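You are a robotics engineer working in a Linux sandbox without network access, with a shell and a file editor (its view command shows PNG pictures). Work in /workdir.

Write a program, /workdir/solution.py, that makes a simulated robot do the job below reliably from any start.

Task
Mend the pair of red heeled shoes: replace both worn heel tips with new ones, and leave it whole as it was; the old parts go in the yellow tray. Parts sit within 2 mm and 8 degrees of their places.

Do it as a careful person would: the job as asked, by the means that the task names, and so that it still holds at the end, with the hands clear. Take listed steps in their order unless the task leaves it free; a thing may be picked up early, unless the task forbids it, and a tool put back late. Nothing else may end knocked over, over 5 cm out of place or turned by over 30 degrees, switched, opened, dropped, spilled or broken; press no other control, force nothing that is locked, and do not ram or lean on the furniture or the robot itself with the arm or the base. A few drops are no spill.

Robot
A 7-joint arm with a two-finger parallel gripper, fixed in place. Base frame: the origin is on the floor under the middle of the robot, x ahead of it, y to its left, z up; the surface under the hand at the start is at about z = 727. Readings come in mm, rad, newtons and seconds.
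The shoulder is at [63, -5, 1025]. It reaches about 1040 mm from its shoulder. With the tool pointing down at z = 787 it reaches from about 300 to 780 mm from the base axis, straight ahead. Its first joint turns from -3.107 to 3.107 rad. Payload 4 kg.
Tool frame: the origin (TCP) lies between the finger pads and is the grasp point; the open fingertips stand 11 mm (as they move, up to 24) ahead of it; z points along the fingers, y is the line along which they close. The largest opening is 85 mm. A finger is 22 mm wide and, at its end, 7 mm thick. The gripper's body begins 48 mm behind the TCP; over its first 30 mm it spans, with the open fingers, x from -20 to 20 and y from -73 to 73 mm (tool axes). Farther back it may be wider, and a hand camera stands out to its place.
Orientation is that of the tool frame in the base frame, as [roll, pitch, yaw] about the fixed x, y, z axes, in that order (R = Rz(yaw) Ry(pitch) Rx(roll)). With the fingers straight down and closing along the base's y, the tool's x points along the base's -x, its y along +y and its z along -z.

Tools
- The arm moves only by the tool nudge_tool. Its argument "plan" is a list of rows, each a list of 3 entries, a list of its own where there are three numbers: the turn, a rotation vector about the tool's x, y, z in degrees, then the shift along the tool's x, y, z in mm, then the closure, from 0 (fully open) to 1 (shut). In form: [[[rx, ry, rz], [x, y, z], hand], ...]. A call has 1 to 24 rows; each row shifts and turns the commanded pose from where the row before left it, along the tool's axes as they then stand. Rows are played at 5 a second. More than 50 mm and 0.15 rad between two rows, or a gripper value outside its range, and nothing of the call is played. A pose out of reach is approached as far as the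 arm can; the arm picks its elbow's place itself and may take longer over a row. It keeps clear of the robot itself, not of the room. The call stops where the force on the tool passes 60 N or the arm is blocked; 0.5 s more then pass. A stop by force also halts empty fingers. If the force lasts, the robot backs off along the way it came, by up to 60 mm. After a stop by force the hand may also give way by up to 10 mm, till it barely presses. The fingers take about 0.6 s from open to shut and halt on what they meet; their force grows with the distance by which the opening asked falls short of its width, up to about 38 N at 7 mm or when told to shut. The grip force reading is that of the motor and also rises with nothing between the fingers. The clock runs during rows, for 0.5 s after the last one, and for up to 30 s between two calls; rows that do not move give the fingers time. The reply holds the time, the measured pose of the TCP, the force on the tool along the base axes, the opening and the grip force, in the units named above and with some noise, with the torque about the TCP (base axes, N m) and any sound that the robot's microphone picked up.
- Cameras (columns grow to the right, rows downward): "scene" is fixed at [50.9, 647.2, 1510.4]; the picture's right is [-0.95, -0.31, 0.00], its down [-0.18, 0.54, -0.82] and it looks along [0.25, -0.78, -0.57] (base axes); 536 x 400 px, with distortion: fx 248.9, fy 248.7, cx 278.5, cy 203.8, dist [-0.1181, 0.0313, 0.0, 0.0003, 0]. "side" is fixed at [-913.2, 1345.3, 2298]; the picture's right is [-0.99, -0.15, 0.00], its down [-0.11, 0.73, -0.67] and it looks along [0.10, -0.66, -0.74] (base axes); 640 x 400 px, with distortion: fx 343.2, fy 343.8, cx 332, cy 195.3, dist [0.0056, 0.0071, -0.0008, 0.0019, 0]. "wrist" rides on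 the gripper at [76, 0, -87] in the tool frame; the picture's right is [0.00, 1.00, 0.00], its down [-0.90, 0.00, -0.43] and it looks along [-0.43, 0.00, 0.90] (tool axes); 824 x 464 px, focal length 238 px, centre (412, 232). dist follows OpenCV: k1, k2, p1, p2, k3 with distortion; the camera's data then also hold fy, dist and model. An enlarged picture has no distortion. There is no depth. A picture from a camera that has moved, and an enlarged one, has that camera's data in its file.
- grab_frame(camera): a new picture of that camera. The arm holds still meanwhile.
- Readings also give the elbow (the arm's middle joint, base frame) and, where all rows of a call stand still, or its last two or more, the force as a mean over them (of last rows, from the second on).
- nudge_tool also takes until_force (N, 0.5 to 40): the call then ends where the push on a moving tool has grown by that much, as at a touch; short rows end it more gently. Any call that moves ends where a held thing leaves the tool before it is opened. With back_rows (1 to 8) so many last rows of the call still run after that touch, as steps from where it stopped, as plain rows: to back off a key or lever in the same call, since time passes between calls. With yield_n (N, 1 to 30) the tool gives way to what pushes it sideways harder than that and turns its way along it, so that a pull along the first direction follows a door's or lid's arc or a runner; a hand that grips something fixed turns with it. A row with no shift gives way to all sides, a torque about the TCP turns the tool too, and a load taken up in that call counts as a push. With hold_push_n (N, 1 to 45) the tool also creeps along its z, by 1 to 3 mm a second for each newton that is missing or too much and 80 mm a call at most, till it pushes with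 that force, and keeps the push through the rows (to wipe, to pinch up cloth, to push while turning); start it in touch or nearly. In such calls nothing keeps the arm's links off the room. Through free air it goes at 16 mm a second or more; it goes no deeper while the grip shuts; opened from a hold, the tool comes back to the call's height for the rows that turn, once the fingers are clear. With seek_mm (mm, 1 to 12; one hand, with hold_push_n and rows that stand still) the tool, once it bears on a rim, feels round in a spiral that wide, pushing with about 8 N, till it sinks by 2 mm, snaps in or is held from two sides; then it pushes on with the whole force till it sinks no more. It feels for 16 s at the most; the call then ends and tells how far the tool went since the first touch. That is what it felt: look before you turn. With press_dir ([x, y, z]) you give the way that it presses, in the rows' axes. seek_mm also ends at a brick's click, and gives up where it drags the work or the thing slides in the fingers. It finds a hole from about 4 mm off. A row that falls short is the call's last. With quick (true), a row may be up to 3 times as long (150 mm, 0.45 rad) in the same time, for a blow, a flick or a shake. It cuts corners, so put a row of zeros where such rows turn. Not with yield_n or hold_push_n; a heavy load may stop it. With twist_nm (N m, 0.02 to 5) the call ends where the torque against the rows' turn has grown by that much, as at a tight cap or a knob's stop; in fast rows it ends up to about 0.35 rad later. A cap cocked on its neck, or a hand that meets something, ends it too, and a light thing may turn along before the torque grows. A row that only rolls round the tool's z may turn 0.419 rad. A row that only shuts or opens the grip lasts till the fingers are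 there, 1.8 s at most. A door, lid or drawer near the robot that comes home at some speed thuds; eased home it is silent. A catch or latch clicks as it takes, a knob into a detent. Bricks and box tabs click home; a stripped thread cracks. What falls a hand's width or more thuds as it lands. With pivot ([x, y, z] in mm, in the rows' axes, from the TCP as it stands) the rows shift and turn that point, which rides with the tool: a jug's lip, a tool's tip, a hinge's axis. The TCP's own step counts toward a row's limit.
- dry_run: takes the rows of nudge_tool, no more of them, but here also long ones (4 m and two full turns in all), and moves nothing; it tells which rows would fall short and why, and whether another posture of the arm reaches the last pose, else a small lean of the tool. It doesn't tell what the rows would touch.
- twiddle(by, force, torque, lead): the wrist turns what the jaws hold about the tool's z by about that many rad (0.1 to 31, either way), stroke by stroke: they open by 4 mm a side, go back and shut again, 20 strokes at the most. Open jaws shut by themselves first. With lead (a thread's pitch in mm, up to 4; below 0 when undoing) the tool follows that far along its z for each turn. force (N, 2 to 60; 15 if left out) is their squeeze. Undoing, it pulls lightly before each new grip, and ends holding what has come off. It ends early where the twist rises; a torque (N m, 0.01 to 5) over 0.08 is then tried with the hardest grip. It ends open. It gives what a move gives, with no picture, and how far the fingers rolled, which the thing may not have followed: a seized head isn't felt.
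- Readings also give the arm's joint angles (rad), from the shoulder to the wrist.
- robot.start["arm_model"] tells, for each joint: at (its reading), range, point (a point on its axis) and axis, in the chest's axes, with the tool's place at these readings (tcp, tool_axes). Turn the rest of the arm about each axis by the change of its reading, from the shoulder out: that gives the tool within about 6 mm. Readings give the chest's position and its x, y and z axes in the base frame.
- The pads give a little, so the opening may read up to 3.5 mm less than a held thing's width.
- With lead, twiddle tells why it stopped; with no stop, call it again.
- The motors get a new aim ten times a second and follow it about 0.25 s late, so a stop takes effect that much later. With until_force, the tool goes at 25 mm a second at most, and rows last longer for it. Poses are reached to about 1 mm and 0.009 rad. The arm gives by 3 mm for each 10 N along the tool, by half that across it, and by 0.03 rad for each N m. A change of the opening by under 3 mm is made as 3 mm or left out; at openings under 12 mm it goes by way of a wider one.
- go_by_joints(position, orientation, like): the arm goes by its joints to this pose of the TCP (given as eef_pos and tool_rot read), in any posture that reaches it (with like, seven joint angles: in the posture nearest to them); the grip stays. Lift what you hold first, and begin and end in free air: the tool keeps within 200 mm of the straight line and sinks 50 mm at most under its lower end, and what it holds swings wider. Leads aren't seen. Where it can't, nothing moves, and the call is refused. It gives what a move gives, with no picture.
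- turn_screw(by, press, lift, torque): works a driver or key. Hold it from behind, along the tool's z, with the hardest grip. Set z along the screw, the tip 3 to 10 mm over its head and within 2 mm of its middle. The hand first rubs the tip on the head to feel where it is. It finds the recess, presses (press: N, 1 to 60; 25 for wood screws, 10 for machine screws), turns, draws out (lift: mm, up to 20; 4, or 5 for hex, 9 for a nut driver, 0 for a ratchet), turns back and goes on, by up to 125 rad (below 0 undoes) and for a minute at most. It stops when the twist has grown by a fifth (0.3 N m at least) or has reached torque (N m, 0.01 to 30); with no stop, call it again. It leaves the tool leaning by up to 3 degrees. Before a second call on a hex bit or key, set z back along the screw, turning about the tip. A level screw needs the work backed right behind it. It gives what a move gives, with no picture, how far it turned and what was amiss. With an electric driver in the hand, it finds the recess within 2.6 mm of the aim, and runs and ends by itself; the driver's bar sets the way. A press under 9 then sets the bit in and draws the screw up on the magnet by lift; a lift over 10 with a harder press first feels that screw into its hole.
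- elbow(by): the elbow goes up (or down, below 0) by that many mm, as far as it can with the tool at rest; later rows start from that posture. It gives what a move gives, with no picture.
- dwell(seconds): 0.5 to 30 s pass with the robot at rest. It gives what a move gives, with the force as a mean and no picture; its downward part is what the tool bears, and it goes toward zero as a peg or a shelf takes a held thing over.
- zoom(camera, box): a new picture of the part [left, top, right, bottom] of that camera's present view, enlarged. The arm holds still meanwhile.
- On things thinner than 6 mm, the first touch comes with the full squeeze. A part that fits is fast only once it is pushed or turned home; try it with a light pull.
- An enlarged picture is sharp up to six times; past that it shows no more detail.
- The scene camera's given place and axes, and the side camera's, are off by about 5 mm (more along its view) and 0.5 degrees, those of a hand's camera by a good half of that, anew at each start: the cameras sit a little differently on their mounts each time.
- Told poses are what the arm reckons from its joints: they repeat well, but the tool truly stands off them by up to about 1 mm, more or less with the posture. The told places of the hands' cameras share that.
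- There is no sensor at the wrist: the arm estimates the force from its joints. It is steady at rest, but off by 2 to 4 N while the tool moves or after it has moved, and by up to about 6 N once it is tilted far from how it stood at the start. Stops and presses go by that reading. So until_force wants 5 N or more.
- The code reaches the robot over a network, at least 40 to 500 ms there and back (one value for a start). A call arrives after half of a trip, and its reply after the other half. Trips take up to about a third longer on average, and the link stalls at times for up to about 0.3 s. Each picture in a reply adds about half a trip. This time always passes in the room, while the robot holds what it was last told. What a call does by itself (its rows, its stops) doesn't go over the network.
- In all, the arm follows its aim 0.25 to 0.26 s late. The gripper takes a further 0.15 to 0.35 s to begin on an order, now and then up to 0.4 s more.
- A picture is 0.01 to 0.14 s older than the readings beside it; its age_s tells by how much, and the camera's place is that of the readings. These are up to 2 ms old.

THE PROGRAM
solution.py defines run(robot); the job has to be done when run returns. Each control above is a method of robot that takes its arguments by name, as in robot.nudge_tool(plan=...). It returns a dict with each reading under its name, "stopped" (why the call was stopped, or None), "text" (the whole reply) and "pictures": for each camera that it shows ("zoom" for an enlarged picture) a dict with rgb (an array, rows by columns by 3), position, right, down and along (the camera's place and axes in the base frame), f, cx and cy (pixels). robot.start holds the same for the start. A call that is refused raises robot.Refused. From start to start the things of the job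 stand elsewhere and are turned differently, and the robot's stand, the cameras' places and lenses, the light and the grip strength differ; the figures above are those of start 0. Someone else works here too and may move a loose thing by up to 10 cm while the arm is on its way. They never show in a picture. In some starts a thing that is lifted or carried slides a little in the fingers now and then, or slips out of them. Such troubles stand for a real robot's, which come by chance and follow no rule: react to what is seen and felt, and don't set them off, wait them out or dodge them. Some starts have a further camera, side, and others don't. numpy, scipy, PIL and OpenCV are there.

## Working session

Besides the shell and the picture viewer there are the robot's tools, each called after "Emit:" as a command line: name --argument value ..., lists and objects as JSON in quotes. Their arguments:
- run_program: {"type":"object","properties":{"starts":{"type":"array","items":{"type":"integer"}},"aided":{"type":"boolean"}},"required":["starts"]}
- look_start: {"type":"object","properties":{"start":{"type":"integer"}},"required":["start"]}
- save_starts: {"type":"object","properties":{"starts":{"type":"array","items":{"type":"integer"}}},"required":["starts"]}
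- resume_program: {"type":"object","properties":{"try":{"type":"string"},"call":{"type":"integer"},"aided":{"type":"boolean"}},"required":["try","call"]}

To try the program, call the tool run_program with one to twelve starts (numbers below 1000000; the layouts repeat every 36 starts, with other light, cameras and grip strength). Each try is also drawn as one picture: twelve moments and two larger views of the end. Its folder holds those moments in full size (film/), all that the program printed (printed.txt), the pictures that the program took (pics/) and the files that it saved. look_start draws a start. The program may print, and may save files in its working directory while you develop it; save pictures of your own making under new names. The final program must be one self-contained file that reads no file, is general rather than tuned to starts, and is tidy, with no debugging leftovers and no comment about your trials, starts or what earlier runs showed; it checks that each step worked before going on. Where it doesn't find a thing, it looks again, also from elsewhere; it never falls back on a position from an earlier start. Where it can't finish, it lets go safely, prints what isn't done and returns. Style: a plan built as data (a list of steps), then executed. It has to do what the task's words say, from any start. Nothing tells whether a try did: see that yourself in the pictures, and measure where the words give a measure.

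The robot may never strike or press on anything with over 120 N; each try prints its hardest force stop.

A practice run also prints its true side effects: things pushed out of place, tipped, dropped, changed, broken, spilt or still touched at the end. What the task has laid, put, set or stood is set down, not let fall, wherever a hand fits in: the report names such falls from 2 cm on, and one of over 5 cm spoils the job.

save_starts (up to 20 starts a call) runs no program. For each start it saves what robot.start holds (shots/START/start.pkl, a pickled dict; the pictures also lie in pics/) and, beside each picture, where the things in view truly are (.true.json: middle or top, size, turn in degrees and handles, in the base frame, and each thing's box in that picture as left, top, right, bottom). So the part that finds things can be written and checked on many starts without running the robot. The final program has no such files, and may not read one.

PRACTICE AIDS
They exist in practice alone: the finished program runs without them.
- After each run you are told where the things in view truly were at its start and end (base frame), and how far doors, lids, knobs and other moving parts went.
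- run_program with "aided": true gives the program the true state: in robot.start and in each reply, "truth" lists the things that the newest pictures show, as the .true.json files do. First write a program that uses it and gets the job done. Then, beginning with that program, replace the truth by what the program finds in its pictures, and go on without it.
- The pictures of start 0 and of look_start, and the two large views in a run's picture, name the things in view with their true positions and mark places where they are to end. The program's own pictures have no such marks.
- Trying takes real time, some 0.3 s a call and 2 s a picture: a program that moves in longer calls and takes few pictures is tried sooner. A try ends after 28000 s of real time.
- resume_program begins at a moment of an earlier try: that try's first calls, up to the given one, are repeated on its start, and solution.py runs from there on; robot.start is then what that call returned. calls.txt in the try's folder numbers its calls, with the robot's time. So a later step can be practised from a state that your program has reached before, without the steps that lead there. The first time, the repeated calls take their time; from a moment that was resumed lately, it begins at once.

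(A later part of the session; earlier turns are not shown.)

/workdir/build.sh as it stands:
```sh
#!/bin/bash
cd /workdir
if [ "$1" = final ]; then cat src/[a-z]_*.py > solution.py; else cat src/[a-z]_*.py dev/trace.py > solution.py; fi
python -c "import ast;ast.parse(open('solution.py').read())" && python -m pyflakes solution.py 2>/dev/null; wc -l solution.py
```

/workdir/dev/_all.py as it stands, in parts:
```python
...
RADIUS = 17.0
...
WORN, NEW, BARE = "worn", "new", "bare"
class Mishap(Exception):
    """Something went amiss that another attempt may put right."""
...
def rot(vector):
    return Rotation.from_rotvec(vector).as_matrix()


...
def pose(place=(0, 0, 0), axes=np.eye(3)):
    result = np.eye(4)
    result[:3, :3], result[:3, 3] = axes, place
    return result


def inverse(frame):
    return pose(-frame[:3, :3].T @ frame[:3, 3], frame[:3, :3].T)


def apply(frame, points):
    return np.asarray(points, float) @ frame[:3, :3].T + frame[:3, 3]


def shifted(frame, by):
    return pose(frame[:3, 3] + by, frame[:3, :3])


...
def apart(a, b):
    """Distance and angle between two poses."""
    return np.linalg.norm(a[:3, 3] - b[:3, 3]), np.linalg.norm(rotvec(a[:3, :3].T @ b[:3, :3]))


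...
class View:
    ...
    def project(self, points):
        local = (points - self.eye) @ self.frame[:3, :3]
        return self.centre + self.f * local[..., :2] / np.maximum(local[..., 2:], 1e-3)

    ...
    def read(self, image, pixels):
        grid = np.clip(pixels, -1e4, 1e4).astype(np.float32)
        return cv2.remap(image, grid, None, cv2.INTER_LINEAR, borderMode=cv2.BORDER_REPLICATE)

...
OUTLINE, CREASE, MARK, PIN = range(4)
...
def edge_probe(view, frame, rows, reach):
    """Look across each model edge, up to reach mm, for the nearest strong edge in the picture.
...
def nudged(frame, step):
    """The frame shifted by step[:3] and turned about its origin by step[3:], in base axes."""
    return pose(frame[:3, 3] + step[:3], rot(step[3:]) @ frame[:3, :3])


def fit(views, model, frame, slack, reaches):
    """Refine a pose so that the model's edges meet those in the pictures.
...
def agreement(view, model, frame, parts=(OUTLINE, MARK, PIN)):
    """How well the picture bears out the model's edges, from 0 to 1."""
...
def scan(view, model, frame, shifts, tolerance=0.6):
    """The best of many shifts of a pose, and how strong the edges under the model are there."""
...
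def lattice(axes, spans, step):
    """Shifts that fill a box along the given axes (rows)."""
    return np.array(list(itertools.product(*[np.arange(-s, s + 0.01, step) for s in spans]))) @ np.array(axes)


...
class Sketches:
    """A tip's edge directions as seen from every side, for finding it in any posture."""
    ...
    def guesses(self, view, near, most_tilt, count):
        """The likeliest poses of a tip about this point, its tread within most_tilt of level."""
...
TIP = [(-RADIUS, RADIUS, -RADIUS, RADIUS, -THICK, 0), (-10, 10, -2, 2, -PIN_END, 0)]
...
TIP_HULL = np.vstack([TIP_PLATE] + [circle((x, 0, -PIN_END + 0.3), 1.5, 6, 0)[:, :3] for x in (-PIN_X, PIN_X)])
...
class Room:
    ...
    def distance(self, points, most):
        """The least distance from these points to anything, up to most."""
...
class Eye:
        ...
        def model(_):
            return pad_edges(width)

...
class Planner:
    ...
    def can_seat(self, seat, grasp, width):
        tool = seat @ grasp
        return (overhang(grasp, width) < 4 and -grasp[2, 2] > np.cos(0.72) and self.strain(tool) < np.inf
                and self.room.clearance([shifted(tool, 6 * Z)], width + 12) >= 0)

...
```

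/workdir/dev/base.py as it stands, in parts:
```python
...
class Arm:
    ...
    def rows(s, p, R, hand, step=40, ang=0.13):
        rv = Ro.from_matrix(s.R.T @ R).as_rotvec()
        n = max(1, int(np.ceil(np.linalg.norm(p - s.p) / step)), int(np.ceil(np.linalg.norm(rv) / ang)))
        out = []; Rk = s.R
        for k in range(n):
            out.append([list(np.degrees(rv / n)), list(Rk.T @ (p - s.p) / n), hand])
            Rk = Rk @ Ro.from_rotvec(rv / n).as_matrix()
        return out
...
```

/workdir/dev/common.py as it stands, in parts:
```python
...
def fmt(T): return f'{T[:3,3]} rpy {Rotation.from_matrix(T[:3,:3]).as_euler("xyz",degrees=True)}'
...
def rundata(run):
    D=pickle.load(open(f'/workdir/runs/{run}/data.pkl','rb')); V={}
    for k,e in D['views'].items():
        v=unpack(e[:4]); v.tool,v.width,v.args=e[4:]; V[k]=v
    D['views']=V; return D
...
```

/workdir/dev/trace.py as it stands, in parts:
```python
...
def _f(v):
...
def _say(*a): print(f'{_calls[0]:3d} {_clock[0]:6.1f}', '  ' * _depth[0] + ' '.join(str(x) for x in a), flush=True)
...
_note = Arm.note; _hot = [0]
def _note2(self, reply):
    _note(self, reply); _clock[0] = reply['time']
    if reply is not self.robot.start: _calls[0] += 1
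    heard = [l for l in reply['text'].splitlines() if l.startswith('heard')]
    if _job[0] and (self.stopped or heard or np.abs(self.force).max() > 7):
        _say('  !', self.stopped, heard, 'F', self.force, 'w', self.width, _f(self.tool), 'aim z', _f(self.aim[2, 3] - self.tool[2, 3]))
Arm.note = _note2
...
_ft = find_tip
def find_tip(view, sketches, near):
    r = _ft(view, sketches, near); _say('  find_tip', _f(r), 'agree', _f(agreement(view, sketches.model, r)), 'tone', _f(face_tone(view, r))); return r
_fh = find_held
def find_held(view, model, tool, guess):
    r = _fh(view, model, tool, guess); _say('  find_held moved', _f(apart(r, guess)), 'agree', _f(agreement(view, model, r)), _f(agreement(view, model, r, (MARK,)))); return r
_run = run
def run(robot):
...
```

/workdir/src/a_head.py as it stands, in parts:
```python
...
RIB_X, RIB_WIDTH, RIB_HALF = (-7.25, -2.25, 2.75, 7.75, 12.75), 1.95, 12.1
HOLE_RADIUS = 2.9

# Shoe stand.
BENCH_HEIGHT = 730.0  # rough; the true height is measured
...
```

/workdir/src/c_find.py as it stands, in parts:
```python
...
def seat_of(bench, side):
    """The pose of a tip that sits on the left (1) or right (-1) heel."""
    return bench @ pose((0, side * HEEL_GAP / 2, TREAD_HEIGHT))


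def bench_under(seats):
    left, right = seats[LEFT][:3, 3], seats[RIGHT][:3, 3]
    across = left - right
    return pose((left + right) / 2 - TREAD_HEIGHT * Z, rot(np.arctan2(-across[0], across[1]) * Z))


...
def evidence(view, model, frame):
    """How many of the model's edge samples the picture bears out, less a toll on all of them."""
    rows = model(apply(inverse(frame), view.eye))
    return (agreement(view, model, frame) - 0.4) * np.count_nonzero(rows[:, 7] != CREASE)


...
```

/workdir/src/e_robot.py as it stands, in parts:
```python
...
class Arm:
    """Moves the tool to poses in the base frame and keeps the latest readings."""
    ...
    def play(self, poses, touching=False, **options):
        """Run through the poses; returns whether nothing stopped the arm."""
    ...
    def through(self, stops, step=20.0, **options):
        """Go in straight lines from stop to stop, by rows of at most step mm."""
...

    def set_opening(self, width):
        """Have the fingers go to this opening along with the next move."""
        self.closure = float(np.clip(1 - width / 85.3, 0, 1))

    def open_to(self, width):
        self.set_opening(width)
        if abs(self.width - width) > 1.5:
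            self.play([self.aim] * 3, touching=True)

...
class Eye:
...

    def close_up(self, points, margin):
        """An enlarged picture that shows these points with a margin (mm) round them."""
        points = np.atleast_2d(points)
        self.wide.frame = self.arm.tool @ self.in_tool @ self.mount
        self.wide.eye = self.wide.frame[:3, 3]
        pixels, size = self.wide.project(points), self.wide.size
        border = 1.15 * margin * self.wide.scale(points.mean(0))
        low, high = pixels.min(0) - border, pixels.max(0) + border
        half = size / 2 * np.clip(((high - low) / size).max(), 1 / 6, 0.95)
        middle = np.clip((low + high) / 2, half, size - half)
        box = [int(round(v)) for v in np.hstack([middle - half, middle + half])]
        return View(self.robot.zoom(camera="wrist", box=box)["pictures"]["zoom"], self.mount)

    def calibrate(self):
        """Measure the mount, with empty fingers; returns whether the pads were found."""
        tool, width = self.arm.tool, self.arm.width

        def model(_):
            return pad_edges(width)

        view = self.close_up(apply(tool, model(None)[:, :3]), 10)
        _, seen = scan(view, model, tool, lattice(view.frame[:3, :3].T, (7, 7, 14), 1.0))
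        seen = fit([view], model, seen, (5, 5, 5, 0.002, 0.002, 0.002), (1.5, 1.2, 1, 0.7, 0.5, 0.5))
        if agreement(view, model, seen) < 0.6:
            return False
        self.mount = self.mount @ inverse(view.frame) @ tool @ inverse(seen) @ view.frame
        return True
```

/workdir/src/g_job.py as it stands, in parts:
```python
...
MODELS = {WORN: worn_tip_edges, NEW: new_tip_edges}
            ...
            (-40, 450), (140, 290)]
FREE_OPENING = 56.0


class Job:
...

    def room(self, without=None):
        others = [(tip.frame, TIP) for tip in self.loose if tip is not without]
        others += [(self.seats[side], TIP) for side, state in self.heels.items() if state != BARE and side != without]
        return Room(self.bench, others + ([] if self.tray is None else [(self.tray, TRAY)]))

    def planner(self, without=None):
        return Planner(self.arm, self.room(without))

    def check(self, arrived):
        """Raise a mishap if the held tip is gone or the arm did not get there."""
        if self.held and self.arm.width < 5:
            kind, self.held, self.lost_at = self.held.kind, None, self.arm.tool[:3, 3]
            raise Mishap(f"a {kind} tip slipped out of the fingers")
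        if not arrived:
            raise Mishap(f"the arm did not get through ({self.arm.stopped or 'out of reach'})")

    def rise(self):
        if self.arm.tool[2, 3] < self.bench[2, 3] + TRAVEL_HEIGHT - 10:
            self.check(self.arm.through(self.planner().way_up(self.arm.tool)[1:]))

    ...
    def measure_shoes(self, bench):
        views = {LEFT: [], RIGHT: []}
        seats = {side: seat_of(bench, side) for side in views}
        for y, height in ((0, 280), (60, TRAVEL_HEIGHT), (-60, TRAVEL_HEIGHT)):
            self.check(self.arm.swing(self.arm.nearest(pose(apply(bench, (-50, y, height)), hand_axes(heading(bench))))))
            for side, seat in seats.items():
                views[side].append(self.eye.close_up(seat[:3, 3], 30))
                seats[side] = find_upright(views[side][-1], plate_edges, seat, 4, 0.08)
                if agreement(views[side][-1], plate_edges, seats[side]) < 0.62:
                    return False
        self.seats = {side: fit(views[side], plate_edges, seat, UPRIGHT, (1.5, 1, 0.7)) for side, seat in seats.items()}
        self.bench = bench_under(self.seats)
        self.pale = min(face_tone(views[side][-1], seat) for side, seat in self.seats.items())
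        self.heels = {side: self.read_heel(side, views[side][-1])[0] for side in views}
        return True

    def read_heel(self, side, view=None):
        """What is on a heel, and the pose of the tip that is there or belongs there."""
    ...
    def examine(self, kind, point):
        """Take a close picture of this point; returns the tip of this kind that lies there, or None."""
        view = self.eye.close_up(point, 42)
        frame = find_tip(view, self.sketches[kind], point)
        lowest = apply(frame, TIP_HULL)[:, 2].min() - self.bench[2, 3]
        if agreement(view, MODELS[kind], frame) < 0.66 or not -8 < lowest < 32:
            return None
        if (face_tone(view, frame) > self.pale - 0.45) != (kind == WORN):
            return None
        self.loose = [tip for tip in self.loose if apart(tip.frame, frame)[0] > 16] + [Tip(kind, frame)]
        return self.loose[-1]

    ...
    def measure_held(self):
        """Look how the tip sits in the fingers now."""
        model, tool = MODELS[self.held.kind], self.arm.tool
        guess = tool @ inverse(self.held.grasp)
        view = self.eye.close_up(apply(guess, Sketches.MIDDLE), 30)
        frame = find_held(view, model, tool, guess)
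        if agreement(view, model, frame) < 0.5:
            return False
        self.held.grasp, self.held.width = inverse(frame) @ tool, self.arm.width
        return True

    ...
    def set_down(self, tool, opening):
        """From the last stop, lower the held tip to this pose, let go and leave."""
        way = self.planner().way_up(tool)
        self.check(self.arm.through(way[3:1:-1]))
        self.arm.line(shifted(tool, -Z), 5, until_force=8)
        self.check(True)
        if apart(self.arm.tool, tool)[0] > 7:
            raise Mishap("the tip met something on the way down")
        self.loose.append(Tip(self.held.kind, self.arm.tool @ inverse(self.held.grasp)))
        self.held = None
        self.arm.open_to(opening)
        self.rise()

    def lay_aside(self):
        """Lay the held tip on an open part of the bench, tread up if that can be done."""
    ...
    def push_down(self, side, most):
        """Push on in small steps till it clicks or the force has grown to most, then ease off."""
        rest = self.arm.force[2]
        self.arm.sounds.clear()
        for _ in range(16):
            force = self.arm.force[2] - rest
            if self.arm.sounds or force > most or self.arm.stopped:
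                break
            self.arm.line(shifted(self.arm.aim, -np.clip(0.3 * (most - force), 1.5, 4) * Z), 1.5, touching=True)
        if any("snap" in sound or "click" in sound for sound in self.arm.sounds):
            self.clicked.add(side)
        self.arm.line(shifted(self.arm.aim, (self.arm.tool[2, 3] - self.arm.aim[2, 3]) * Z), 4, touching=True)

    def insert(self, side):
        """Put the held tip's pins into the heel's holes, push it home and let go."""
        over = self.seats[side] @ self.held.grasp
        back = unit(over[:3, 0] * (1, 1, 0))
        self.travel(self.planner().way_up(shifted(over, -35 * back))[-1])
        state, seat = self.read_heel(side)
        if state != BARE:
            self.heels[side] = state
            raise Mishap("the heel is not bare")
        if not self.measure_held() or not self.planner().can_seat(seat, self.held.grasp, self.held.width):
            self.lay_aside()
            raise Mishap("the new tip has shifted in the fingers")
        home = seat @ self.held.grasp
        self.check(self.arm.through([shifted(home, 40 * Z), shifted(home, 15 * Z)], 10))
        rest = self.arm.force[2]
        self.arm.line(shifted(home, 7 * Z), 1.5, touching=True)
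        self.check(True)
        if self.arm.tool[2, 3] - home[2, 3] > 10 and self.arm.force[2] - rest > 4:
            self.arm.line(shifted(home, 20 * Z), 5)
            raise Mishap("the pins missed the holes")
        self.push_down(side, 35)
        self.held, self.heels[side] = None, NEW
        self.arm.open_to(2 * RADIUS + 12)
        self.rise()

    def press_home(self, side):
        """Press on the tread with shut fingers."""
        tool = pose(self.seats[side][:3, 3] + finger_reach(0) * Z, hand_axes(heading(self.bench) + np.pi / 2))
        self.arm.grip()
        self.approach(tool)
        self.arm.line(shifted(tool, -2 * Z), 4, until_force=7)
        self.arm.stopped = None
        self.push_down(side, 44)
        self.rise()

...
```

```bash
cd /workdir/dev; cat > t9.py <<'E'
from common import *
from scipy.optimize import least_squares
def scaled(model,S):
    def m(e):
        r=model(e).copy(); r[:,:3]=(r[:,:3]-Sketches.MIDDLE)@S.T+Sketches.MIDDLE; return r
    return m
def gfit(v,model,T,free):
    A=v.tool[:3,:3]
    def mk(p):
        q=np.zeros(9); q[free]=p
        F=nudged(T,np.hstack([A@q[:3],A@q[3:6]*.03])); R=F[:3,:3].T@A
        return F,R@np.diag(1+q[6:]*.03)@R.T,q
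    p=np.zeros(len(free))
    for reach in (2,1.5,1,.7,.5,.5):
        F,S,_=mk(p); rows=scaled(model,S)(apply(inverse(F),v.eye)); raw=model(apply(inverse(F),v.eye))
        pts,n,off,mer=edge_probe(v,F,rows,reach); u=v.project(pts); w=np.sqrt(mer*np.where(rows[:,7]==CREASE,.3,1))
        def res(p):
            F,S,_=mk(p); P=apply(F,(raw[:,:3]-Sketches.MIDDLE)@S.T+Sketches.MIDDLE)
            return np.hstack([w*(((v.project(P)-u)*n).sum(1)-off),p*.003])
        r=least_squares(res,p,loss='cauchy',f_scale=.1*reach+.03); p=r.x
    F,S,q=mk(p); return F,S,q,np.sqrt(np.mean(r.fun**2)),agreement(v,scaled(model,S),F)
for run,T0,ks in (('008_start0',pose((7.7,258,20),rot(np.radians(-139.5)*Z)),(57,60,63,66,69,72)),('008_start3',pose((-18.8,260.5,19.3),rot(np.radians(-29.8)*Z)),(56,59,62,65,68,71))):
    D=rundata(run); V=D['views']; B=D['bench']; T=B@T0
    for n,k in enumerate(ks):
        v=V[k]; g=shifted(T,Z*{4:10,5:100}.get(n,0)); 
        _,g=scan(v,new_tip_edges,g,lattice(np.eye(3),(3,3,0),.5))
        for name,free in (('zfix',[0,1,3,4,5,6,7,8]),('yonly',[0,1,2,3,4,5,7])):
            F,S,q,rms,a=gfit(v,new_tip_edges,g,free)
            print(k,v.width,name,fmt(inverse(v.tool)@F),'scale%',q[6:]*3,f'{rms:.3f} {a:.2f}')
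E
python t9.py
```

```text
57 56.1 zfix [ 0.75 -1.22 14.36] rpy [-179.49    0.62 -179.88] scale% [-0.93 -0.84  9.71] 0.151 0.89
57 56.1 yonly [ 1.73 -1.19 12.63] rpy [-179.53   -0.85 -179.86] scale% [ 0.   -2.04  0.  ] 0.148 0.89
60 40.0 zfix [ 0.74 -1.12 14.75] rpy [-179.38    0.79 -179.83] scale% [-1.33 -1.1  11.06] 0.156 0.89
60 40.0 yonly [ 1.75 -1.12 12.91] rpy [-179.38   -0.99 -179.89] scale% [ 0.   -2.23  0.  ] 0.152 0.88
63 33.5 zfix [ 0.84  0.44 14.85] rpy [179.5    0.49 179.2 ] scale% [-0.58 -2.1   9.08] 0.152 0.89
63 33.5 yonly [ 1.92  0.43 13.01] rpy [179.51  -0.88 179.17] scale% [ 0.   -3.46  0.  ] 0.149 0.89
66 32.9 zfix [ 0.14  0.47 14.74] rpy [ 178.3    -4.03 -179.97] scale% [  6.9   -4.92 -11.69] 0.158 0.86
66 32.9 yonly [ 2.42  0.47 12.26] rpy [178.47  -1.3  179.98] scale% [ 0.   -7.78  0.  ] 0.156 0.87
69 32.9 zfix [ 0.31  0.65 15.24] rpy [178.5   -4.23 179.98] scale% [  7.23  -4.93 -13.48] 0.156 0.86
69 32.9 yonly [ 2.59  0.51 12.83] rpy [-179.88   -1.43  178.91] scale% [ 0.   -7.93  0.  ] 0.146 0.87
72 32.9 zfix [ 0.52  0.34 15.35] rpy [-179.97   -2.15  178.87] scale% [ 3.73 -5.33 -1.09] 0.150 0.85
72 32.9 yonly [ 2.44  0.33 12.88] rpy [-179.85   -1.44  178.74] scale% [ 0.   -7.71  0.  ] 0.147 0.86
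56 56.1 zfix [-1.76  0.98 16.94] rpy [-179.51    0.01   90.21] scale% [0.15 0.75 1.13] 0.133 0.89
56 56.1 yonly [-1.47  0.98 16.47] rpy [-179.33    0.01   90.21] scale% [0.   0.36 0.  ] 0.133 0.89
59 39.9 zfix [-1.75  0.23 17.44] rpy [-177.72    0.27   90.21] scale% [ 2.52  0.85 -4.33] 0.136 0.89
59 39.9 yonly [-0.93  0.24 16.51] rpy [-178.99    0.25   90.23] scale% [ 0.   -0.14  0.  ] 0.136 0.90
62 33.6 zfix [-1.52  0.55 17.44] rpy [-179.3     0.51   90.15] scale% [ 0.49 -0.51  0.37] 0.132 0.89
62 33.6 yonly [-1.19  0.55 16.94] rpy [-179.35    0.5    90.15] scale% [ 0.   -0.95  0.  ] 0.131 0.89
65 32.7 zfix [-1.66  0.14 17.64] rpy [-177.38    0.66   90.09] scale% [ 2.67 -3.27 -6.47] 0.134 0.86
65 32.7 yonly [-1.07  0.14 17.15] rpy [-179.03    0.63   90.14] scale% [ 0.   -3.87  0.  ] 0.136 0.86
68 32.7 zfix [-1.68  0.21 17.44] rpy [-176.58    0.12   90.12] scale% [  3.76  -3.63 -11.38] 0.139 0.86
68 32.7 yonly [-1.18  0.2  17.37] rpy [-179.38    0.3    90.13] scale% [ 0.  -3.8  0. ] 0.143 0.86
71 32.7 zfix [-0.97  0.57 17.34] rpy [-179.53    0.57   90.04] scale% [-0.16 -3.62 -1.73] 0.121 0.86
71 32.7 yonly [-1.35  0.57 17.99] rpy [-179.82    0.58   90.04] scale% [ 0.  -3.1  0. ] 0.120 0.86
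```

```bash
cd /workdir; python - <<'E'
p='/workdir/src/c_find.py'; s=open(p).read()
a=s.index('def find_tip(');
s=s[:a]+'''def find_tip(view, room, sketches, near):
    """The likeliest pose of a tip that lies about this point."""
    def merit(frame):
        hull = apply(frame, TIP_HULL)
        afloat, sunk = room.distance(hull, 20), room.bench[2, 3] - hull[:, 2].min()
        return evidence(view, sketches.model, frame) - 2 * max(afloat - 3, sunk - 3, 0)

    return max((fit([view], sketches.model, guess, (5, 5, 4, 0.2, 0.2, 0.2), (2.5, 2, 1.5, 1, 1, 0.7, 0.5, 0.5))
                for most_tilt, count in ((0.9, 6), (np.pi, 8)) for guess in sketches.guesses(view, near, most_tilt, count)),
               key=merit)


def find_held(view, plain_model, tool, guess, squash):
    """The pose of a tip between the pads, where it may have slid or swung, and how well it fits.

    The pads squash the rubber by the given share along their line.
    """
    axes = tool[:3, :3]
    line = axes[:, 1] @ guess[:3, :3]

    def model(eye):
        rows = plain_model(eye)
        rows[:, :3] -= squash * np.outer((rows[:, :3] - Sketches.MIDDLE) @ line, line)
        return rows

    guess = shifted(guess, -((apply(guess, Sketches.MIDDLE) - tool[:3, 3]) @ axes[:, 1]) * axes[:, 1])
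    shifts = lattice(axes.T[::2], (9, 9), 1.0)
    starts = sorted((scan(view, model, nudged(guess, np.append(np.zeros(3), swing * axes[:, 1])), shifts)
                     for swing in np.arange(-0.6, 0.61, 0.1)), key=lambda result: -result[0])
    restraint = np.kron(np.eye(2), axes.T) / np.array([3, 1, 3, 0.05, 0.1, 0.05])[:, None]
    fits = [fit([view], model, start, restraint, (2, 1.5, 1, 0.7, 0.5, 0.5))
            for start in [guess] + [start for _, start in starts[:5]]]
    frame = max(fits, key=lambda frame: agreement(view, model, frame, range(4)) - 0.005 * apart(frame, guess)[0])
    return frame, agreement(view, model, frame)


'''
open(p,'w').write(s)

p='/workdir/src/g_job.py'; s=open(p).read()
s=s.replace("frame = find_tip(view, self.sketches[kind], point)","frame = find_tip(view, self.room(with_tips=False), self.sketches[kind], point)")
s=s.replace('''    def room(self, without=None):
        others = [(tip.frame, TIP) for tip in self.loose if tip is not without]''','''    def room(self, without=None, with_tips=True):
        others = [(tip.frame, TIP) for tip in self.loose if with_tips and tip is not without]''')
s=s.replace('''        model, tool = MODELS[self.held.kind], self.arm.tool
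        guess = tool @ inverse(self.held.grasp)
        view = self.eye.close_up(apply(guess, Sketches.MIDDLE), 30)
        frame = find_held(view, model, tool, guess)
        if agreement(view, model, frame) < 0.5:
            return False
''','''        view = self.eye.close_up(apply(self.arm.tool @ inverse(self.held.grasp), Sketches.MIDDLE), 30)
        tool, squash = self.eye.tool_of(view), HARD_SQUASH if self.arm.closure == 1 else LIGHT_SQUASH
        frame, quality = find_held(view, MODELS[self.held.kind], tool, tool @ inverse(self.held.grasp), squash)
        if quality < 0.5:
            return False
''')
s=s.replace('''        self.bench = bench_under(self.seats)
''','''        self.bench = bench_under(self.seats)
        self.seats = {side: seat_of(self.bench, side) for side in views}
''')
a=s.index('        state, seat = self.read_heel(side)\n        if state != BARE:'); b=s.index('    def press_home')
s=s[:a]+'''        self.arm.open_to(LIGHT_GRIP, always=True)
        self.check(True)
        state, seat = self.read_heel(side)
        if state != BARE:
            self.heels[side] = state
            raise Mishap("the heel is not bare")
        if not self.measure_held() or not self.planner().can_seat(seat, self.held.grasp, self.held.width):
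            self.lay_aside()
            raise Mishap("the new tip has shifted in the fingers")
        home = seat @ self.held.grasp
        self.arm.set_opening(0)
        self.check(self.arm.through([shifted(home, 40 * Z), shifted(home, 15 * Z)], 10))
        self.arm.sounds.clear()
        self.arm.seek(-Z, 40, 4)
        self.check(True)
        self.note_click(side)
        if side not in self.clicked and self.arm.tool[2, 3] - home[2, 3] > 9.5:
            self.arm.line(shifted(self.arm.tool, 15 * Z), 5)
            raise Mishap("the pins missed the holes")
        self.held, self.heels[side] = None, NEW
        self.arm.open_to(2 * RADIUS + 12)
        self.rise()

    def note_click(self, side):
        if any("snap" in sound or "click" in sound for sound in self.arm.sounds):
            self.clicked.add(side)

'''+s[b:]
s=s.replace('''        if any("snap" in sound or "click" in sound for sound in self.arm.sounds):
            self.clicked.add(side)
        self.arm.line(shifted(self.arm.aim''','''        self.note_click(side)
        self.arm.line(shifted(self.arm.aim''')
s=s.replace("FREE_OPENING = 56.0\n","FREE_OPENING, LIGHT_GRIP = 56.0, 32.0\nHARD_SQUASH, LIGHT_SQUASH = 0.045, 0.012\n")
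open(p,'w').write(s)

p='/workdir/src/e_robot.py'; s=open(p).read()
s=s.replace('''    def open_to(self, width):
        self.set_opening(width)
        if abs(self.width - width) > 1.5:''','''    def open_to(self, width, always=False):
        self.set_opening(width)
        if always or abs(self.width - width) > 1.5:''')
s=s.replace('''    def set_opening(''','''    def seek(self, direction, force, span):
        """Creep on till the held thing bears, feel round for its hole, and push it in with this force."""
        self.play([self.aim] * 3, hold_push_n=force, seek_mm=span, press_dir=(direction @ self.aim[:3, :3]).tolist())

    def set_opening(''')
s=s.replace('''    def close_up(self''','''    def tool_of(self, view):
        """The tool's pose when this picture was taken."""
        return view.frame @ inverse(self.in_tool @ self.mount)

    def close_up(self''')
s=s.replace('''        _, seen = scan(view, model, tool,''','''        tool = self.tool_of(view)
        _, seen = scan(view, model, tool,''')
open(p,'w').write(s)

p='/workdir/dev/trace.py'; s=open(p).read()
s=s.replace("def find_tip(view, sketches, near):\n    r = _ft(view, sketches, near)","def find_tip(view, room, sketches, near):\n    r = _ft(view, room, sketches, near)")
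a=s.index("def find_held"); b=s.index("_run = run")
s=s[:a]+'''def find_held(view, model, tool, guess, squash):
    r = _fh(view, model, tool, guess, squash); _say('  find_held moved', _f(apart(r[0], guess)), 'agree', _f(r[1])); return r
_seek = Arm.seek
def _seek2(self, *a):
    _seek(self, *a); _say('SEEK', repr(self.text), _f(self.tool), 'F', self.force)
Arm.seek = _seek2
'''+s[b:]
s=s.replace("_note(self, reply); _clock","_note(self, reply); self.text = reply['text']; _clock")
s=s.replace("_f(self.aim[2, 3] - self.tool[2, 3]))","_f(self.aim[2, 3] - self.tool[2, 3]))").replace("_say('  !', self.stopped,","_say('  !', self.stopped and self.stopped[:90],")
open(p,'w').write(s)
E
./build.sh
```

```text
1557 solution.py
```

Emit:
run_program --starts '[0,2]'

```text
start 0: the program ran to its end; ended at 537 s after 356 calls; force stops 0; side effects: none; picture: runs/009_start0/film.png
truly, at the start (base frame, mm): black heel tip middle [481.0, 397.0, 737.0], turned -137.0 degrees; black heel tip middle [561.0, 347.0, 736.0], turned -11.0 degrees; worn heel tip middle [490.0, 86.0, 867.0], turned 3.0 degrees; worn heel tip middle [485.0, 190.0, 867.0], turned 3.0 degrees; scrap top [520.0, -60.0, 731.0], turned -87.0 degrees; blue centre cleat middle [416.0, 452.0, 745.0], turned -87.0 degrees; short orange stud middle [414.0, 498.0, 747.0], turned -87.0 degrees; short orange stud middle [411.0, 544.0, 747.0], turned -87.0 degrees
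truly, at the end (base frame, mm): black heel tip middle [199.0, -60.0, 55.0], turned -133.0 degrees; black heel tip middle [500.0, 155.0, 748.0], turned 50.0 degrees; worn heel tip middle [547.0, -60.0, 741.0], turned 3.0 degrees; worn heel tip middle [490.0, -64.0, 741.0], turned 3.0 degrees; scrap top [520.0, -60.0, 731.0], turned -87.0 degrees; yellow tray middle [520.0, -60.0, 741.0], turned -87.0 degrees; blue centre cleat middle [416.0, 452.0, 745.0], turned -87.0 degrees; short orange stud middle [414.0, 498.0, 747.0], turned -87.0 degrees
9. ] [108.  -2.   1.]> agree 0.81 tone 5.04
340  521.3     examine new [  48. -190.   14.] -> None
341  521.3         find_tip <[  -9.8 -205.3   17.8] [122.  21. -19.]> agree 0.63 tone 4.97
341  521.3     examine new [  -8. -190.   14.] -> None
342  521.3         find_tip <[17.3 11.7 22.6] [33.  1. 47.]> agree 0.74 tone 4.04
342  521.3     examine new [ 8.  4. 14.] -> Tip(new,<[17.3 11.7 22.6] [33.  1. 47.]>)
342  521.3     look_closely Tip(new,<[17.3 11.7 22.6] [33.  1. 47.]>)
345  525.7           find_tip <[18.2 11.6 28.9] [36. -0. 46.]> agree 0.83 tone 4.06
345  525.7       examine new [17.3 11.7 22.6] -> Tip(new,<[18.2 11.6 28.9] [36. -0. 46.]>)
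345  525.7     look_closely -> Tip(new,<[18.2 11.6 28.9] [36. -0. 46.]>)
345  525.7   search -> Tip(new,<[18.2 11.6 28.9] [36. -0. 46.]>)
345  525.7   pick_up Tip(new,<[18.2 11.6 28.9] [36. -0. 46.]>) fn
345  525.7     grasp_to_seat inf None None 0.0s
345  525.7     grasp_to_move inf None None 1.2s
345  525.7 fit_new_tip -1
345  525.7   search new
348  529.0         find_tip <[ 46.7 144.6  15.8] [  64.   -3. -178.]> agree 0.54 tone 4.39
348  529.0     examine new [ 60. 136.  14.] -> None
349  529.0         find_tip <[  54.3 -150.6   18.6] [-41. -41. 141.]> agree 0.57 tone 3.80
349  529.0     examine new [  50. -144.   14.] -> None
350  529.0         find_tip <[  50.4 -205.    21.2] [103. -13.   9.]> agree 0.84 tone 4.98
350  529.0     examine new [  46. -190.   14.] -> None
351  529.0         find_tip <[  -6.7 -203.2   17.6] [143. -16.  12.]> agree 0.68 tone 4.99
351  529.0     examine new [ -16. -190.   14.] -> None
352  529.0         find_tip <[18.3 11.7 24.3] [34. -1. 46.]> agree 0.74 tone 3.96
352  529.0     examine new [14. 10. 14.] -> Tip(new,<[18.3 11.7 24.3] [34. -1. 46.]>)
352  529.0     look_closely Tip(new,<[18.3 11.7 24.3] [34. -1. 46.]>)
355  533.3           find_tip <[18.6 11.6 29.6] [36. -0. 46.]> agree 0.84 tone 4.03
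355  533.3       examine new [18.3 11.7 24.3] -> Tip(new,<[18.6 11.6 29.6] [36. -0. 46.]>)
355  533.3     look_closely -> Tip(new,<[18.6 11.6 29.6] [36. -0. 46.]>)
355  533.3   search -> Tip(new,<[18.6 11.6 29.6] [36. -0. 46.]>)
355  533.3   pick_up Tip(new,<[18.6 11.6 29.6] [36. -0. 46.]>) fn
355  533.3     grasp_to_seat inf None None 0.0s
355  533.3     grasp_to_move inf None None 1.2s
355  533.3 clear_hands
Not done: fit a new tip on the left heel (the fingers have no room round the new tip).
Not done: fit a new tip on the right heel (the fingers have no room round the new tip).

start 2: the program ran to its end; ended at 374 s after 287 calls; force stops 0; side effects: ht tip0 on the floor; ht tip1 on the floor; picture: runs/009_start2/film.png
truly, at the start (base frame, mm): black heel tip middle [480.0, 88.0, 737.0], turned 178.0 degrees; black heel tip middle [573.0, 280.0, 737.0], turned 69.0 degrees; worn heel tip middle [633.0, 56.0, 867.0], turned 49.0 degrees; worn heel tip middle [555.0, 125.0, 867.0], turned 49.0 degrees; scrap top [759.0, -25.0, 731.0], turned -41.0 degrees; blue centre cleat middle [320.0, 259.0, 745.0], turned -41.0 degrees; short orange stud middle [285.0, 289.0, 747.0], turned -41.0 degrees
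truly, at the end (base frame, mm): black heel tip middle [303.0, -296.0, 6.0], turned -141.0 degrees; black heel tip middle [435.0, -66.0, 6.0], turned 1.0 degrees; worn heel tip middle [773.0, -3.0, 740.0], turned 49.0 degrees; worn heel tip middle [735.0, -52.0, 741.0], turned 48.0 degrees; scrap top [759.0, -25.0, 731.0], turned -41.0 degrees; yellow tray middle [759.0, -25.0, 741.0], turned -41.0 degrees; blue centre cleat middle [320.0, 259.0, 745.0], turned -41.0 degrees; short orange stud middle [285.0, 289.0, 747.0], turned -41.0 degrees
5  350.7     examine new [  30. -266.   14.] -> None
266  350.7         find_tip <[  -2.  -254.9   13.9] [-84. -60. -10.]> agree 0.40 tone 4.04
266  350.7     examine new [ -10. -268.   14.] -> None
267  350.7         find_tip <[ -45.4 -214.5   15.8] [ 78.   2. -91.]> agree 0.70 tone 3.84
267  350.7     examine new [ -26. -212.   14.] -> Tip(new,<[ -45.4 -214.5   15.8] [ 78.   2. -91.]>)
267  350.7     look_closely Tip(new,<[ -45.4 -214.5   15.8] [ 78.   2. -91.]>)
270  355.1           find_tip <[ -44.1 -214.6   15.8] [94. 26. 92.]> agree 0.56 tone 4.12
270  355.1       examine new [ -45.4 -214.5   15.8] -> None
271  355.1         find_tip <[ -10.7 -435.2   12. ] [128.  -5. 176.]> agree 0.53 tone 4.55
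271  355.1     examine new [ -18. -438.   14.] -> None
272  355.1         find_tip <[ -44.1 -188.5   12.2] [ 94. -13.  89.]> agree 0.48 tone 4.15
272  355.1     examine new [ -62. -192.   14.] -> None
273  355.1         find_tip <[ 180.6 -426.7    9.3] [161.  40. 118.]> agree 0.00 tone 4.96
273  355.1     examine new [ 170. -434.   14.] -> None
276  363.0         find_tip <[ 15.1 200.4  22.1] [ -16.   45. -112.]> agree 0.59 tone 4.43
276  363.0     examine new [ 12. 208.  14.] -> None
277  363.0         find_tip <[ 34.9 198.9  20.3] [  -8.   47. -101.]> agree 0.58 tone 4.33
277  363.0     examine new [ 44. 208.  14.] -> None
278  363.0         find_tip <[ 46.2 347.8  13. ] [107.   5. -88.]> agree 0.49 tone 4.69
278  363.0     examine new [ 42. 342.  14.] -> None
279  363.0         find_tip <[-65.5 311.5  14.2] [-121.  -54.  131.]> agree 0.57 tone 5.25
279  363.0     examine new [-58. 314.  14.] -> None
282  368.4         find_tip <[121.8 104.3  12.9] [57. -5. -6.]> agree 0.55 tone 4.09
282  368.4     examine new [126. 102.  14.] -> None
283  368.4         find_tip <[155.9 416.   18.8] [-92.  13.  93.]> agree 0.51 tone 3.70
283  368.4     examine new [162. 404.  14.] -> None
284  368.4         find_tip <[ 58.5 194.3  16.2] [ -72.    2. -179.]> agree 0.61 tone 4.06
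284  368.4     examine new [ 54. 206.  14.] -> None
285  368.4         find_tip <[172.7 107.8  14.4] [-123.   11.   -7.]> agree 0.45 tone 4.06
285  368.4     examine new [180. 110.  14.] -> None
286  368.4         find_tip <[ 15.1 195.3  19.3] [-71.  -5. 178.]> agree 0.60 tone 4.69
286  368.4     examine new [ 20. 206.  14.] -> None
286  368.4 clear_hands
Not done: fit a new tip on the left heel (no loose new tip is in sight).
Not done: fit a new tip on the right heel (no loose new tip is in sight).
```

```bash
cd /workdir; for r in 009_start0 009_start2; do grep -n -m1 -A14 ' insert ' runs/$r/printed.txt | cut -c1-900; echo; done
```

```text
66: 70  102.1   insert 1
67- 74  110.7       ! None ['heard: thud'] F [0.7 1.  0.3] w 31.6 <[  1.   80.3 215.5] [179.  21. -90.]> aim z -0.22
68- 75  110.7     read_heel 1 -> (bare, <[ -0.3  52.3 149.4] [-0. -0.  0.]>)
69- 76  110.7         find_held moved (7.03, 0.38) agree 0.40
70- 76  110.7     measure_held -> False
71- 76  110.7       held [-1.1 -0.1 16.3] [-16.  -17.1  89. ] w 31.6
72- 76  110.7     lay_aside
73- 77  110.7           find_held moved (7.29, 0.38) agree 0.44
74- 77  110.7       measure_held -> False
75- 77  110.7         held [-1.1 -0.1 16.3] [-16.  -17.1  89. ] w 31.6
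76- 77  110.7       place_on_bench 2.12 44.90 <[-60.3 233.1  36.3] [179.  21. -94.]> 0.1s
77- 79  116.3       set_down <[-60.3 233.1  36.3] [179.  21. -94.]> 44.90
78-Trying again: the new tip has shifted in the fingers.
79- 83  124.0 fit_new_tip 1
80- 83  124.0   search new

64: 68   97.4   insert 1
65- 71  107.1       ! None ['heard: thud, thud'] F [ 1.7 -1.1  0. ] w 31.9 <[-30.2  51.8 214.7] [179.   5.   0.]> aim z 0.41
66- 72  107.1     read_heel 1 -> (bare, <[  0.   52.1 149.3] [-0. -0. -0.]>)
67- 73  107.1         find_held moved (13.31, 0.57) agree 0.33
68- 73  107.1     measure_held -> False
69- 73  107.1       held [-4.2 -0.  16.9] [ 0.6 -4.6 -0. ] w 31.9
70- 73  107.1     lay_aside
71- 74  107.1           find_held moved (13.28, 0.57) agree 0.34
72- 74  107.1       measure_held -> False
73- 74  107.1         held [-4.2 -0.  16.9] [ 0.6 -4.6 -0. ] w 31.9
74- 74  107.1       place_on_bench 1.96 44.50 <[-39.  241.5  38. ] [179.   5.  12.]> 0.1s
75- 76  113.6       set_down <[-39.  241.5  38. ] [179.   5.  12.]> 44.50
76-Trying again: the new tip has shifted in the fingers.
77- 80  121.8 fit_new_tip 1
78- 80  121.8   search new
```

```bash
cd /workdir; for r in 009_start0 009_start2; do grep -E 'close_on|held|set_down|place_in' runs/$r/printed.txt | grep -v measure_held | cut -c1-110 | head -32; echo; done
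```

```text
 17   22.9     close_on worn <[  0.   52.  149.8] [0. 0. 0.]> <[-491.5 -109.4 -710.5] [180.   0.  -3.]> 34.00
 20   28.4       held [-3.2  0.7 15. ] [-0. -0. -0.] w 34.1
 24   34.8         find_held moved (2.32, 0.09) agree 0.85
 24   34.8       held [-1.8 -0.3 13.5] [-0.4 -4.9  0.1] w 34.1
 24   34.8     place_in_tray 0.00 46.10 <[  -7.1 -200.7   39.2] [180.   0.   0.]> 0.0s
 27   39.5     set_down <[  -7.1 -200.7   39.2] [180.   0.   0.]> 46.10
 36   53.2     close_on worn <[  0.  -52.  149.8] [0. 0. 0.]> <[-491.5 -109.4 -710.5] [180.   0.  -3.]> 34.00
 39   58.3       held [-2.9  0.6 16.1] [-0.5  0.1 -0.1] w 34.1
 43   64.0         find_held moved (2.04, 0.08) agree 0.85
 43   64.0       held [-2.1 -0.3 14.4] [-0.9 -4.6  0.1] w 34.1
 43   64.0     place_in_tray 0.00 46.10 <[  51.2 -200.7   40.1] [180.   0.   0.]> 0.0s
 46   69.3     set_down <[  51.2 -200.7   40.1] [180.   0.   0.]> 46.10
 65   95.0     close_on new <[ 86.7 209.8  16.7] [-35.   1. -14.]> <[-495.  -117.2 -711.2] [-180.   20.  -93.]
 68  100.1       held [-1.6  0.4 17.8] [-15.9 -15.5  89.2] w 32.9
 70  102.1         find_held moved (1.63, 0.02) agree 0.87
 70  102.1       held [-1.1 -0.1 16.3] [-16.  -17.1  89. ] w 32.9
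 76  110.7         find_held moved (7.03, 0.38) agree 0.40
 76  110.7       held [-1.1 -0.1 16.3] [-16.  -17.1  89. ] w 31.6
 77  110.7           find_held moved (7.29, 0.38) agree 0.44
 77  110.7         held [-1.1 -0.1 16.3] [-16.  -17.1  89. ] w 31.6
 79  116.3       set_down <[-60.3 233.1  36.3] [179.  21. -94.]> 44.90
 92  135.7     close_on new <[  7.5 258.   19.7] [   1.   -0. -140.]> <[-494.5 -109.3 -710.5] [180.   0.  87.]
 95  140.9       held [-0.5 -0.2 16.7] [ -0.3   0.2 -90.1] w 32.9
 97  142.8         find_held moved (0.49, 0.03) agree 0.86
 97  142.8       held [-0.6  0.2 16.4] [ -0.6   1.7 -89.5] w 32.9
102  152.9         find_held moved (11.89, 0.57) agree 0.45
102  152.9       held [-0.6  0.2 16.4] [ -0.6   1.7 -89.5] w 32.5
103  152.9           find_held moved (11.81, 0.58) agree 0.47
103  152.9         held [-0.6  0.2 16.4] [ -0.6   1.7 -89.5] w 32.5
105  159.8       set_down <[ -0.4 240.2  37.9] [179.  -2.  86.]> 44.90
133  214.5     close_on new <[-93.8  29.7   0.1] [-180.   -0.  -46.]> <[-506.1 -108.6 -755.2] [  0. -45. 177.]
136  220.2       held [12.5  0.2 28.9] [  0.1 135.    0.2] w 32.5

 17   21.0     close_on worn <[  0.   52.  149.8] [0. 0. 0.]> <[-460.   383.4 -711.1] [180.   0. -49.]> 34.00
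 20   26.0       held [-4.   0.6 16.6] [ 0.   0.3 -0.2] w 34.0
 24   32.2         find_held moved (0.78, 0.08) agree 0.77
 24   32.2       held [-3.9 -0.1 16.2] [ 0.1 -4.4 -0.2] w 34.0
 24   32.2     place_in_tray 0.00 46.00 <[  -9.3 -199.8   41.8] [180.   0.   0.]> 0.0s
 27   36.8     set_down <[  -9.3 -199.8   41.8] [180.   0.   0.]> 46.00
 36   49.9     close_on worn <[  0.  -52.  149.8] [0. 0. 0.]> <[-460.   383.4 -711.1] [180.   0. -49.]> 34.00
 39   54.7       held [-3.3  0.5 16.1] [-0.2 -0.1  0. ] w 34.0
 43   60.4         find_held moved (0.93, 0.06) agree 0.78
 43   60.4       held [-3.2 -0.1 15.5] [-0.3 -3.5 -0.3] w 34.0
 43   60.4     place_in_tray 0.09 46.00 <[  48.1 -197.6   41.8] [174.  -6.   0.]> 0.0s
 46   65.1     set_down <[  48.1 -197.6   41.8] [174.  -6.   0.]> 46.00
 63   90.2     close_on new <[-77.3  84.1  20. ] [ -0.  -0. 130.]> <[-458.6  381.9 -711.2] [180.   5. -49.]> 3
 66   95.4       held [-3.7  0.1 16.1] [-0.1 -5.1 -0.1] w 32.5
 68   97.4         find_held moved (0.92, 0.02) agree 0.86
 68   97.4       held [-4.2 -0.  16.9] [ 0.6 -4.6 -0. ] w 32.5
 73  107.1         find_held moved (13.31, 0.57) agree 0.33
 73  107.1       held [-4.2 -0.  16.9] [ 0.6 -4.6 -0. ] w 31.9
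 74  107.1           find_held moved (13.28, 0.57) agree 0.34
 74  107.1         held [-4.2 -0.  16.9] [ 0.6 -4.6 -0. ] w 31.9
 76  113.6       set_down <[-39.  241.5  38. ] [179.   5.  12.]> 44.50
 93  137.0     close_on new <[128.3 141.7  19.9] [-1.  1. 21.]> <[-456.   390.9 -711.7] [180.  20.  41.]> 34.0
 96  142.4       held [-2.   0.3 17.2] [ 15.6 -15.3 -88.8] w 32.5
 98  144.4         find_held moved (0.81, 0.01) agree 0.86
 98  144.4       held [-1.5  0.1 16.7] [ 15.1 -15.8 -88.7] w 32.5
104  152.4         find_held moved (11.60, 0.40) agree 0.72
104  152.4       held [-8.1 -0.3 26.2] [ 30.5 -34.4 -81.1] w 31.9
105  152.4           find_held moved (0.07, 0.01) agree 0.73
105  152.4         held [-8.1 -0.4 26.3] [ 30.3 -34.5 -80.9] w 31.9
107  158.0       set_down <[ -3.  249.3  43.6] [-176.    7.   98.]> 43.90
```

```bash
cd /workdir; python - <<'E'
p='/workdir/src/g_job.py'; s=open(p).read()
s=s.replace('''        self.arm.open_to(LIGHT_GRIP, always=True)
        self.check(True)
''','')
s=s.replace("        self.arm.set_opening(0)\n        self.check(self.arm.through([shifted(home","        self.check(self.arm.through([shifted(home")
s=s.replace("FREE_OPENING, LIGHT_GRIP = 56.0, 32.0\nHARD_SQUASH, LIGHT_SQUASH = 0.045, 0.012\n","FREE_OPENING = 56.0\n")
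s=s.replace("tool, squash = self.eye.tool_of(view), HARD_SQUASH if self.arm.closure == 1 else LIGHT_SQUASH","tool = self.eye.tool_of(view)")
s=s.replace("tool @ inverse(self.held.grasp), squash)","tool @ inverse(self.held.grasp))")
open(p,'w').write(s)
p='/workdir/src/c_find.py'; s=open(p).read()
s=s.replace('''tool, guess, squash):
    """The pose of a tip between the pads, where it may have slid or swung, and how well it fits.

    The pads squash the rubber by the given share along their line.
    """''','''tool, guess):
    """The pose of a tip that is squashed between the pads and may have slid or swung, and how well it fits."""''')
s=s.replace("-= squash *","-= SQUASH *")
open(p,'w').write(s)
p='/workdir/src/a_head.py'; s=open(p).read()
s=s.replace("HOLE_RADIUS = 2.9\n","HOLE_RADIUS = 2.9\nSQUASH = 0.045  # share by which the rubber gives in a full grip\n")
open(p,'w').write(s)
p='/workdir/src/e_robot.py'; s=open(p).read()
s=s.replace("def open_to(self, width, always=False)","def open_to(self, width)").replace("if always or abs","if abs")
open(p,'w').write(s)
p='/workdir/dev/trace.py'; s=open(p).read()
s=s.replace(", guess, squash)",", guess)")
open(p,'w').write(s)
E
./build.sh
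```

```text
1551 solution.py
```

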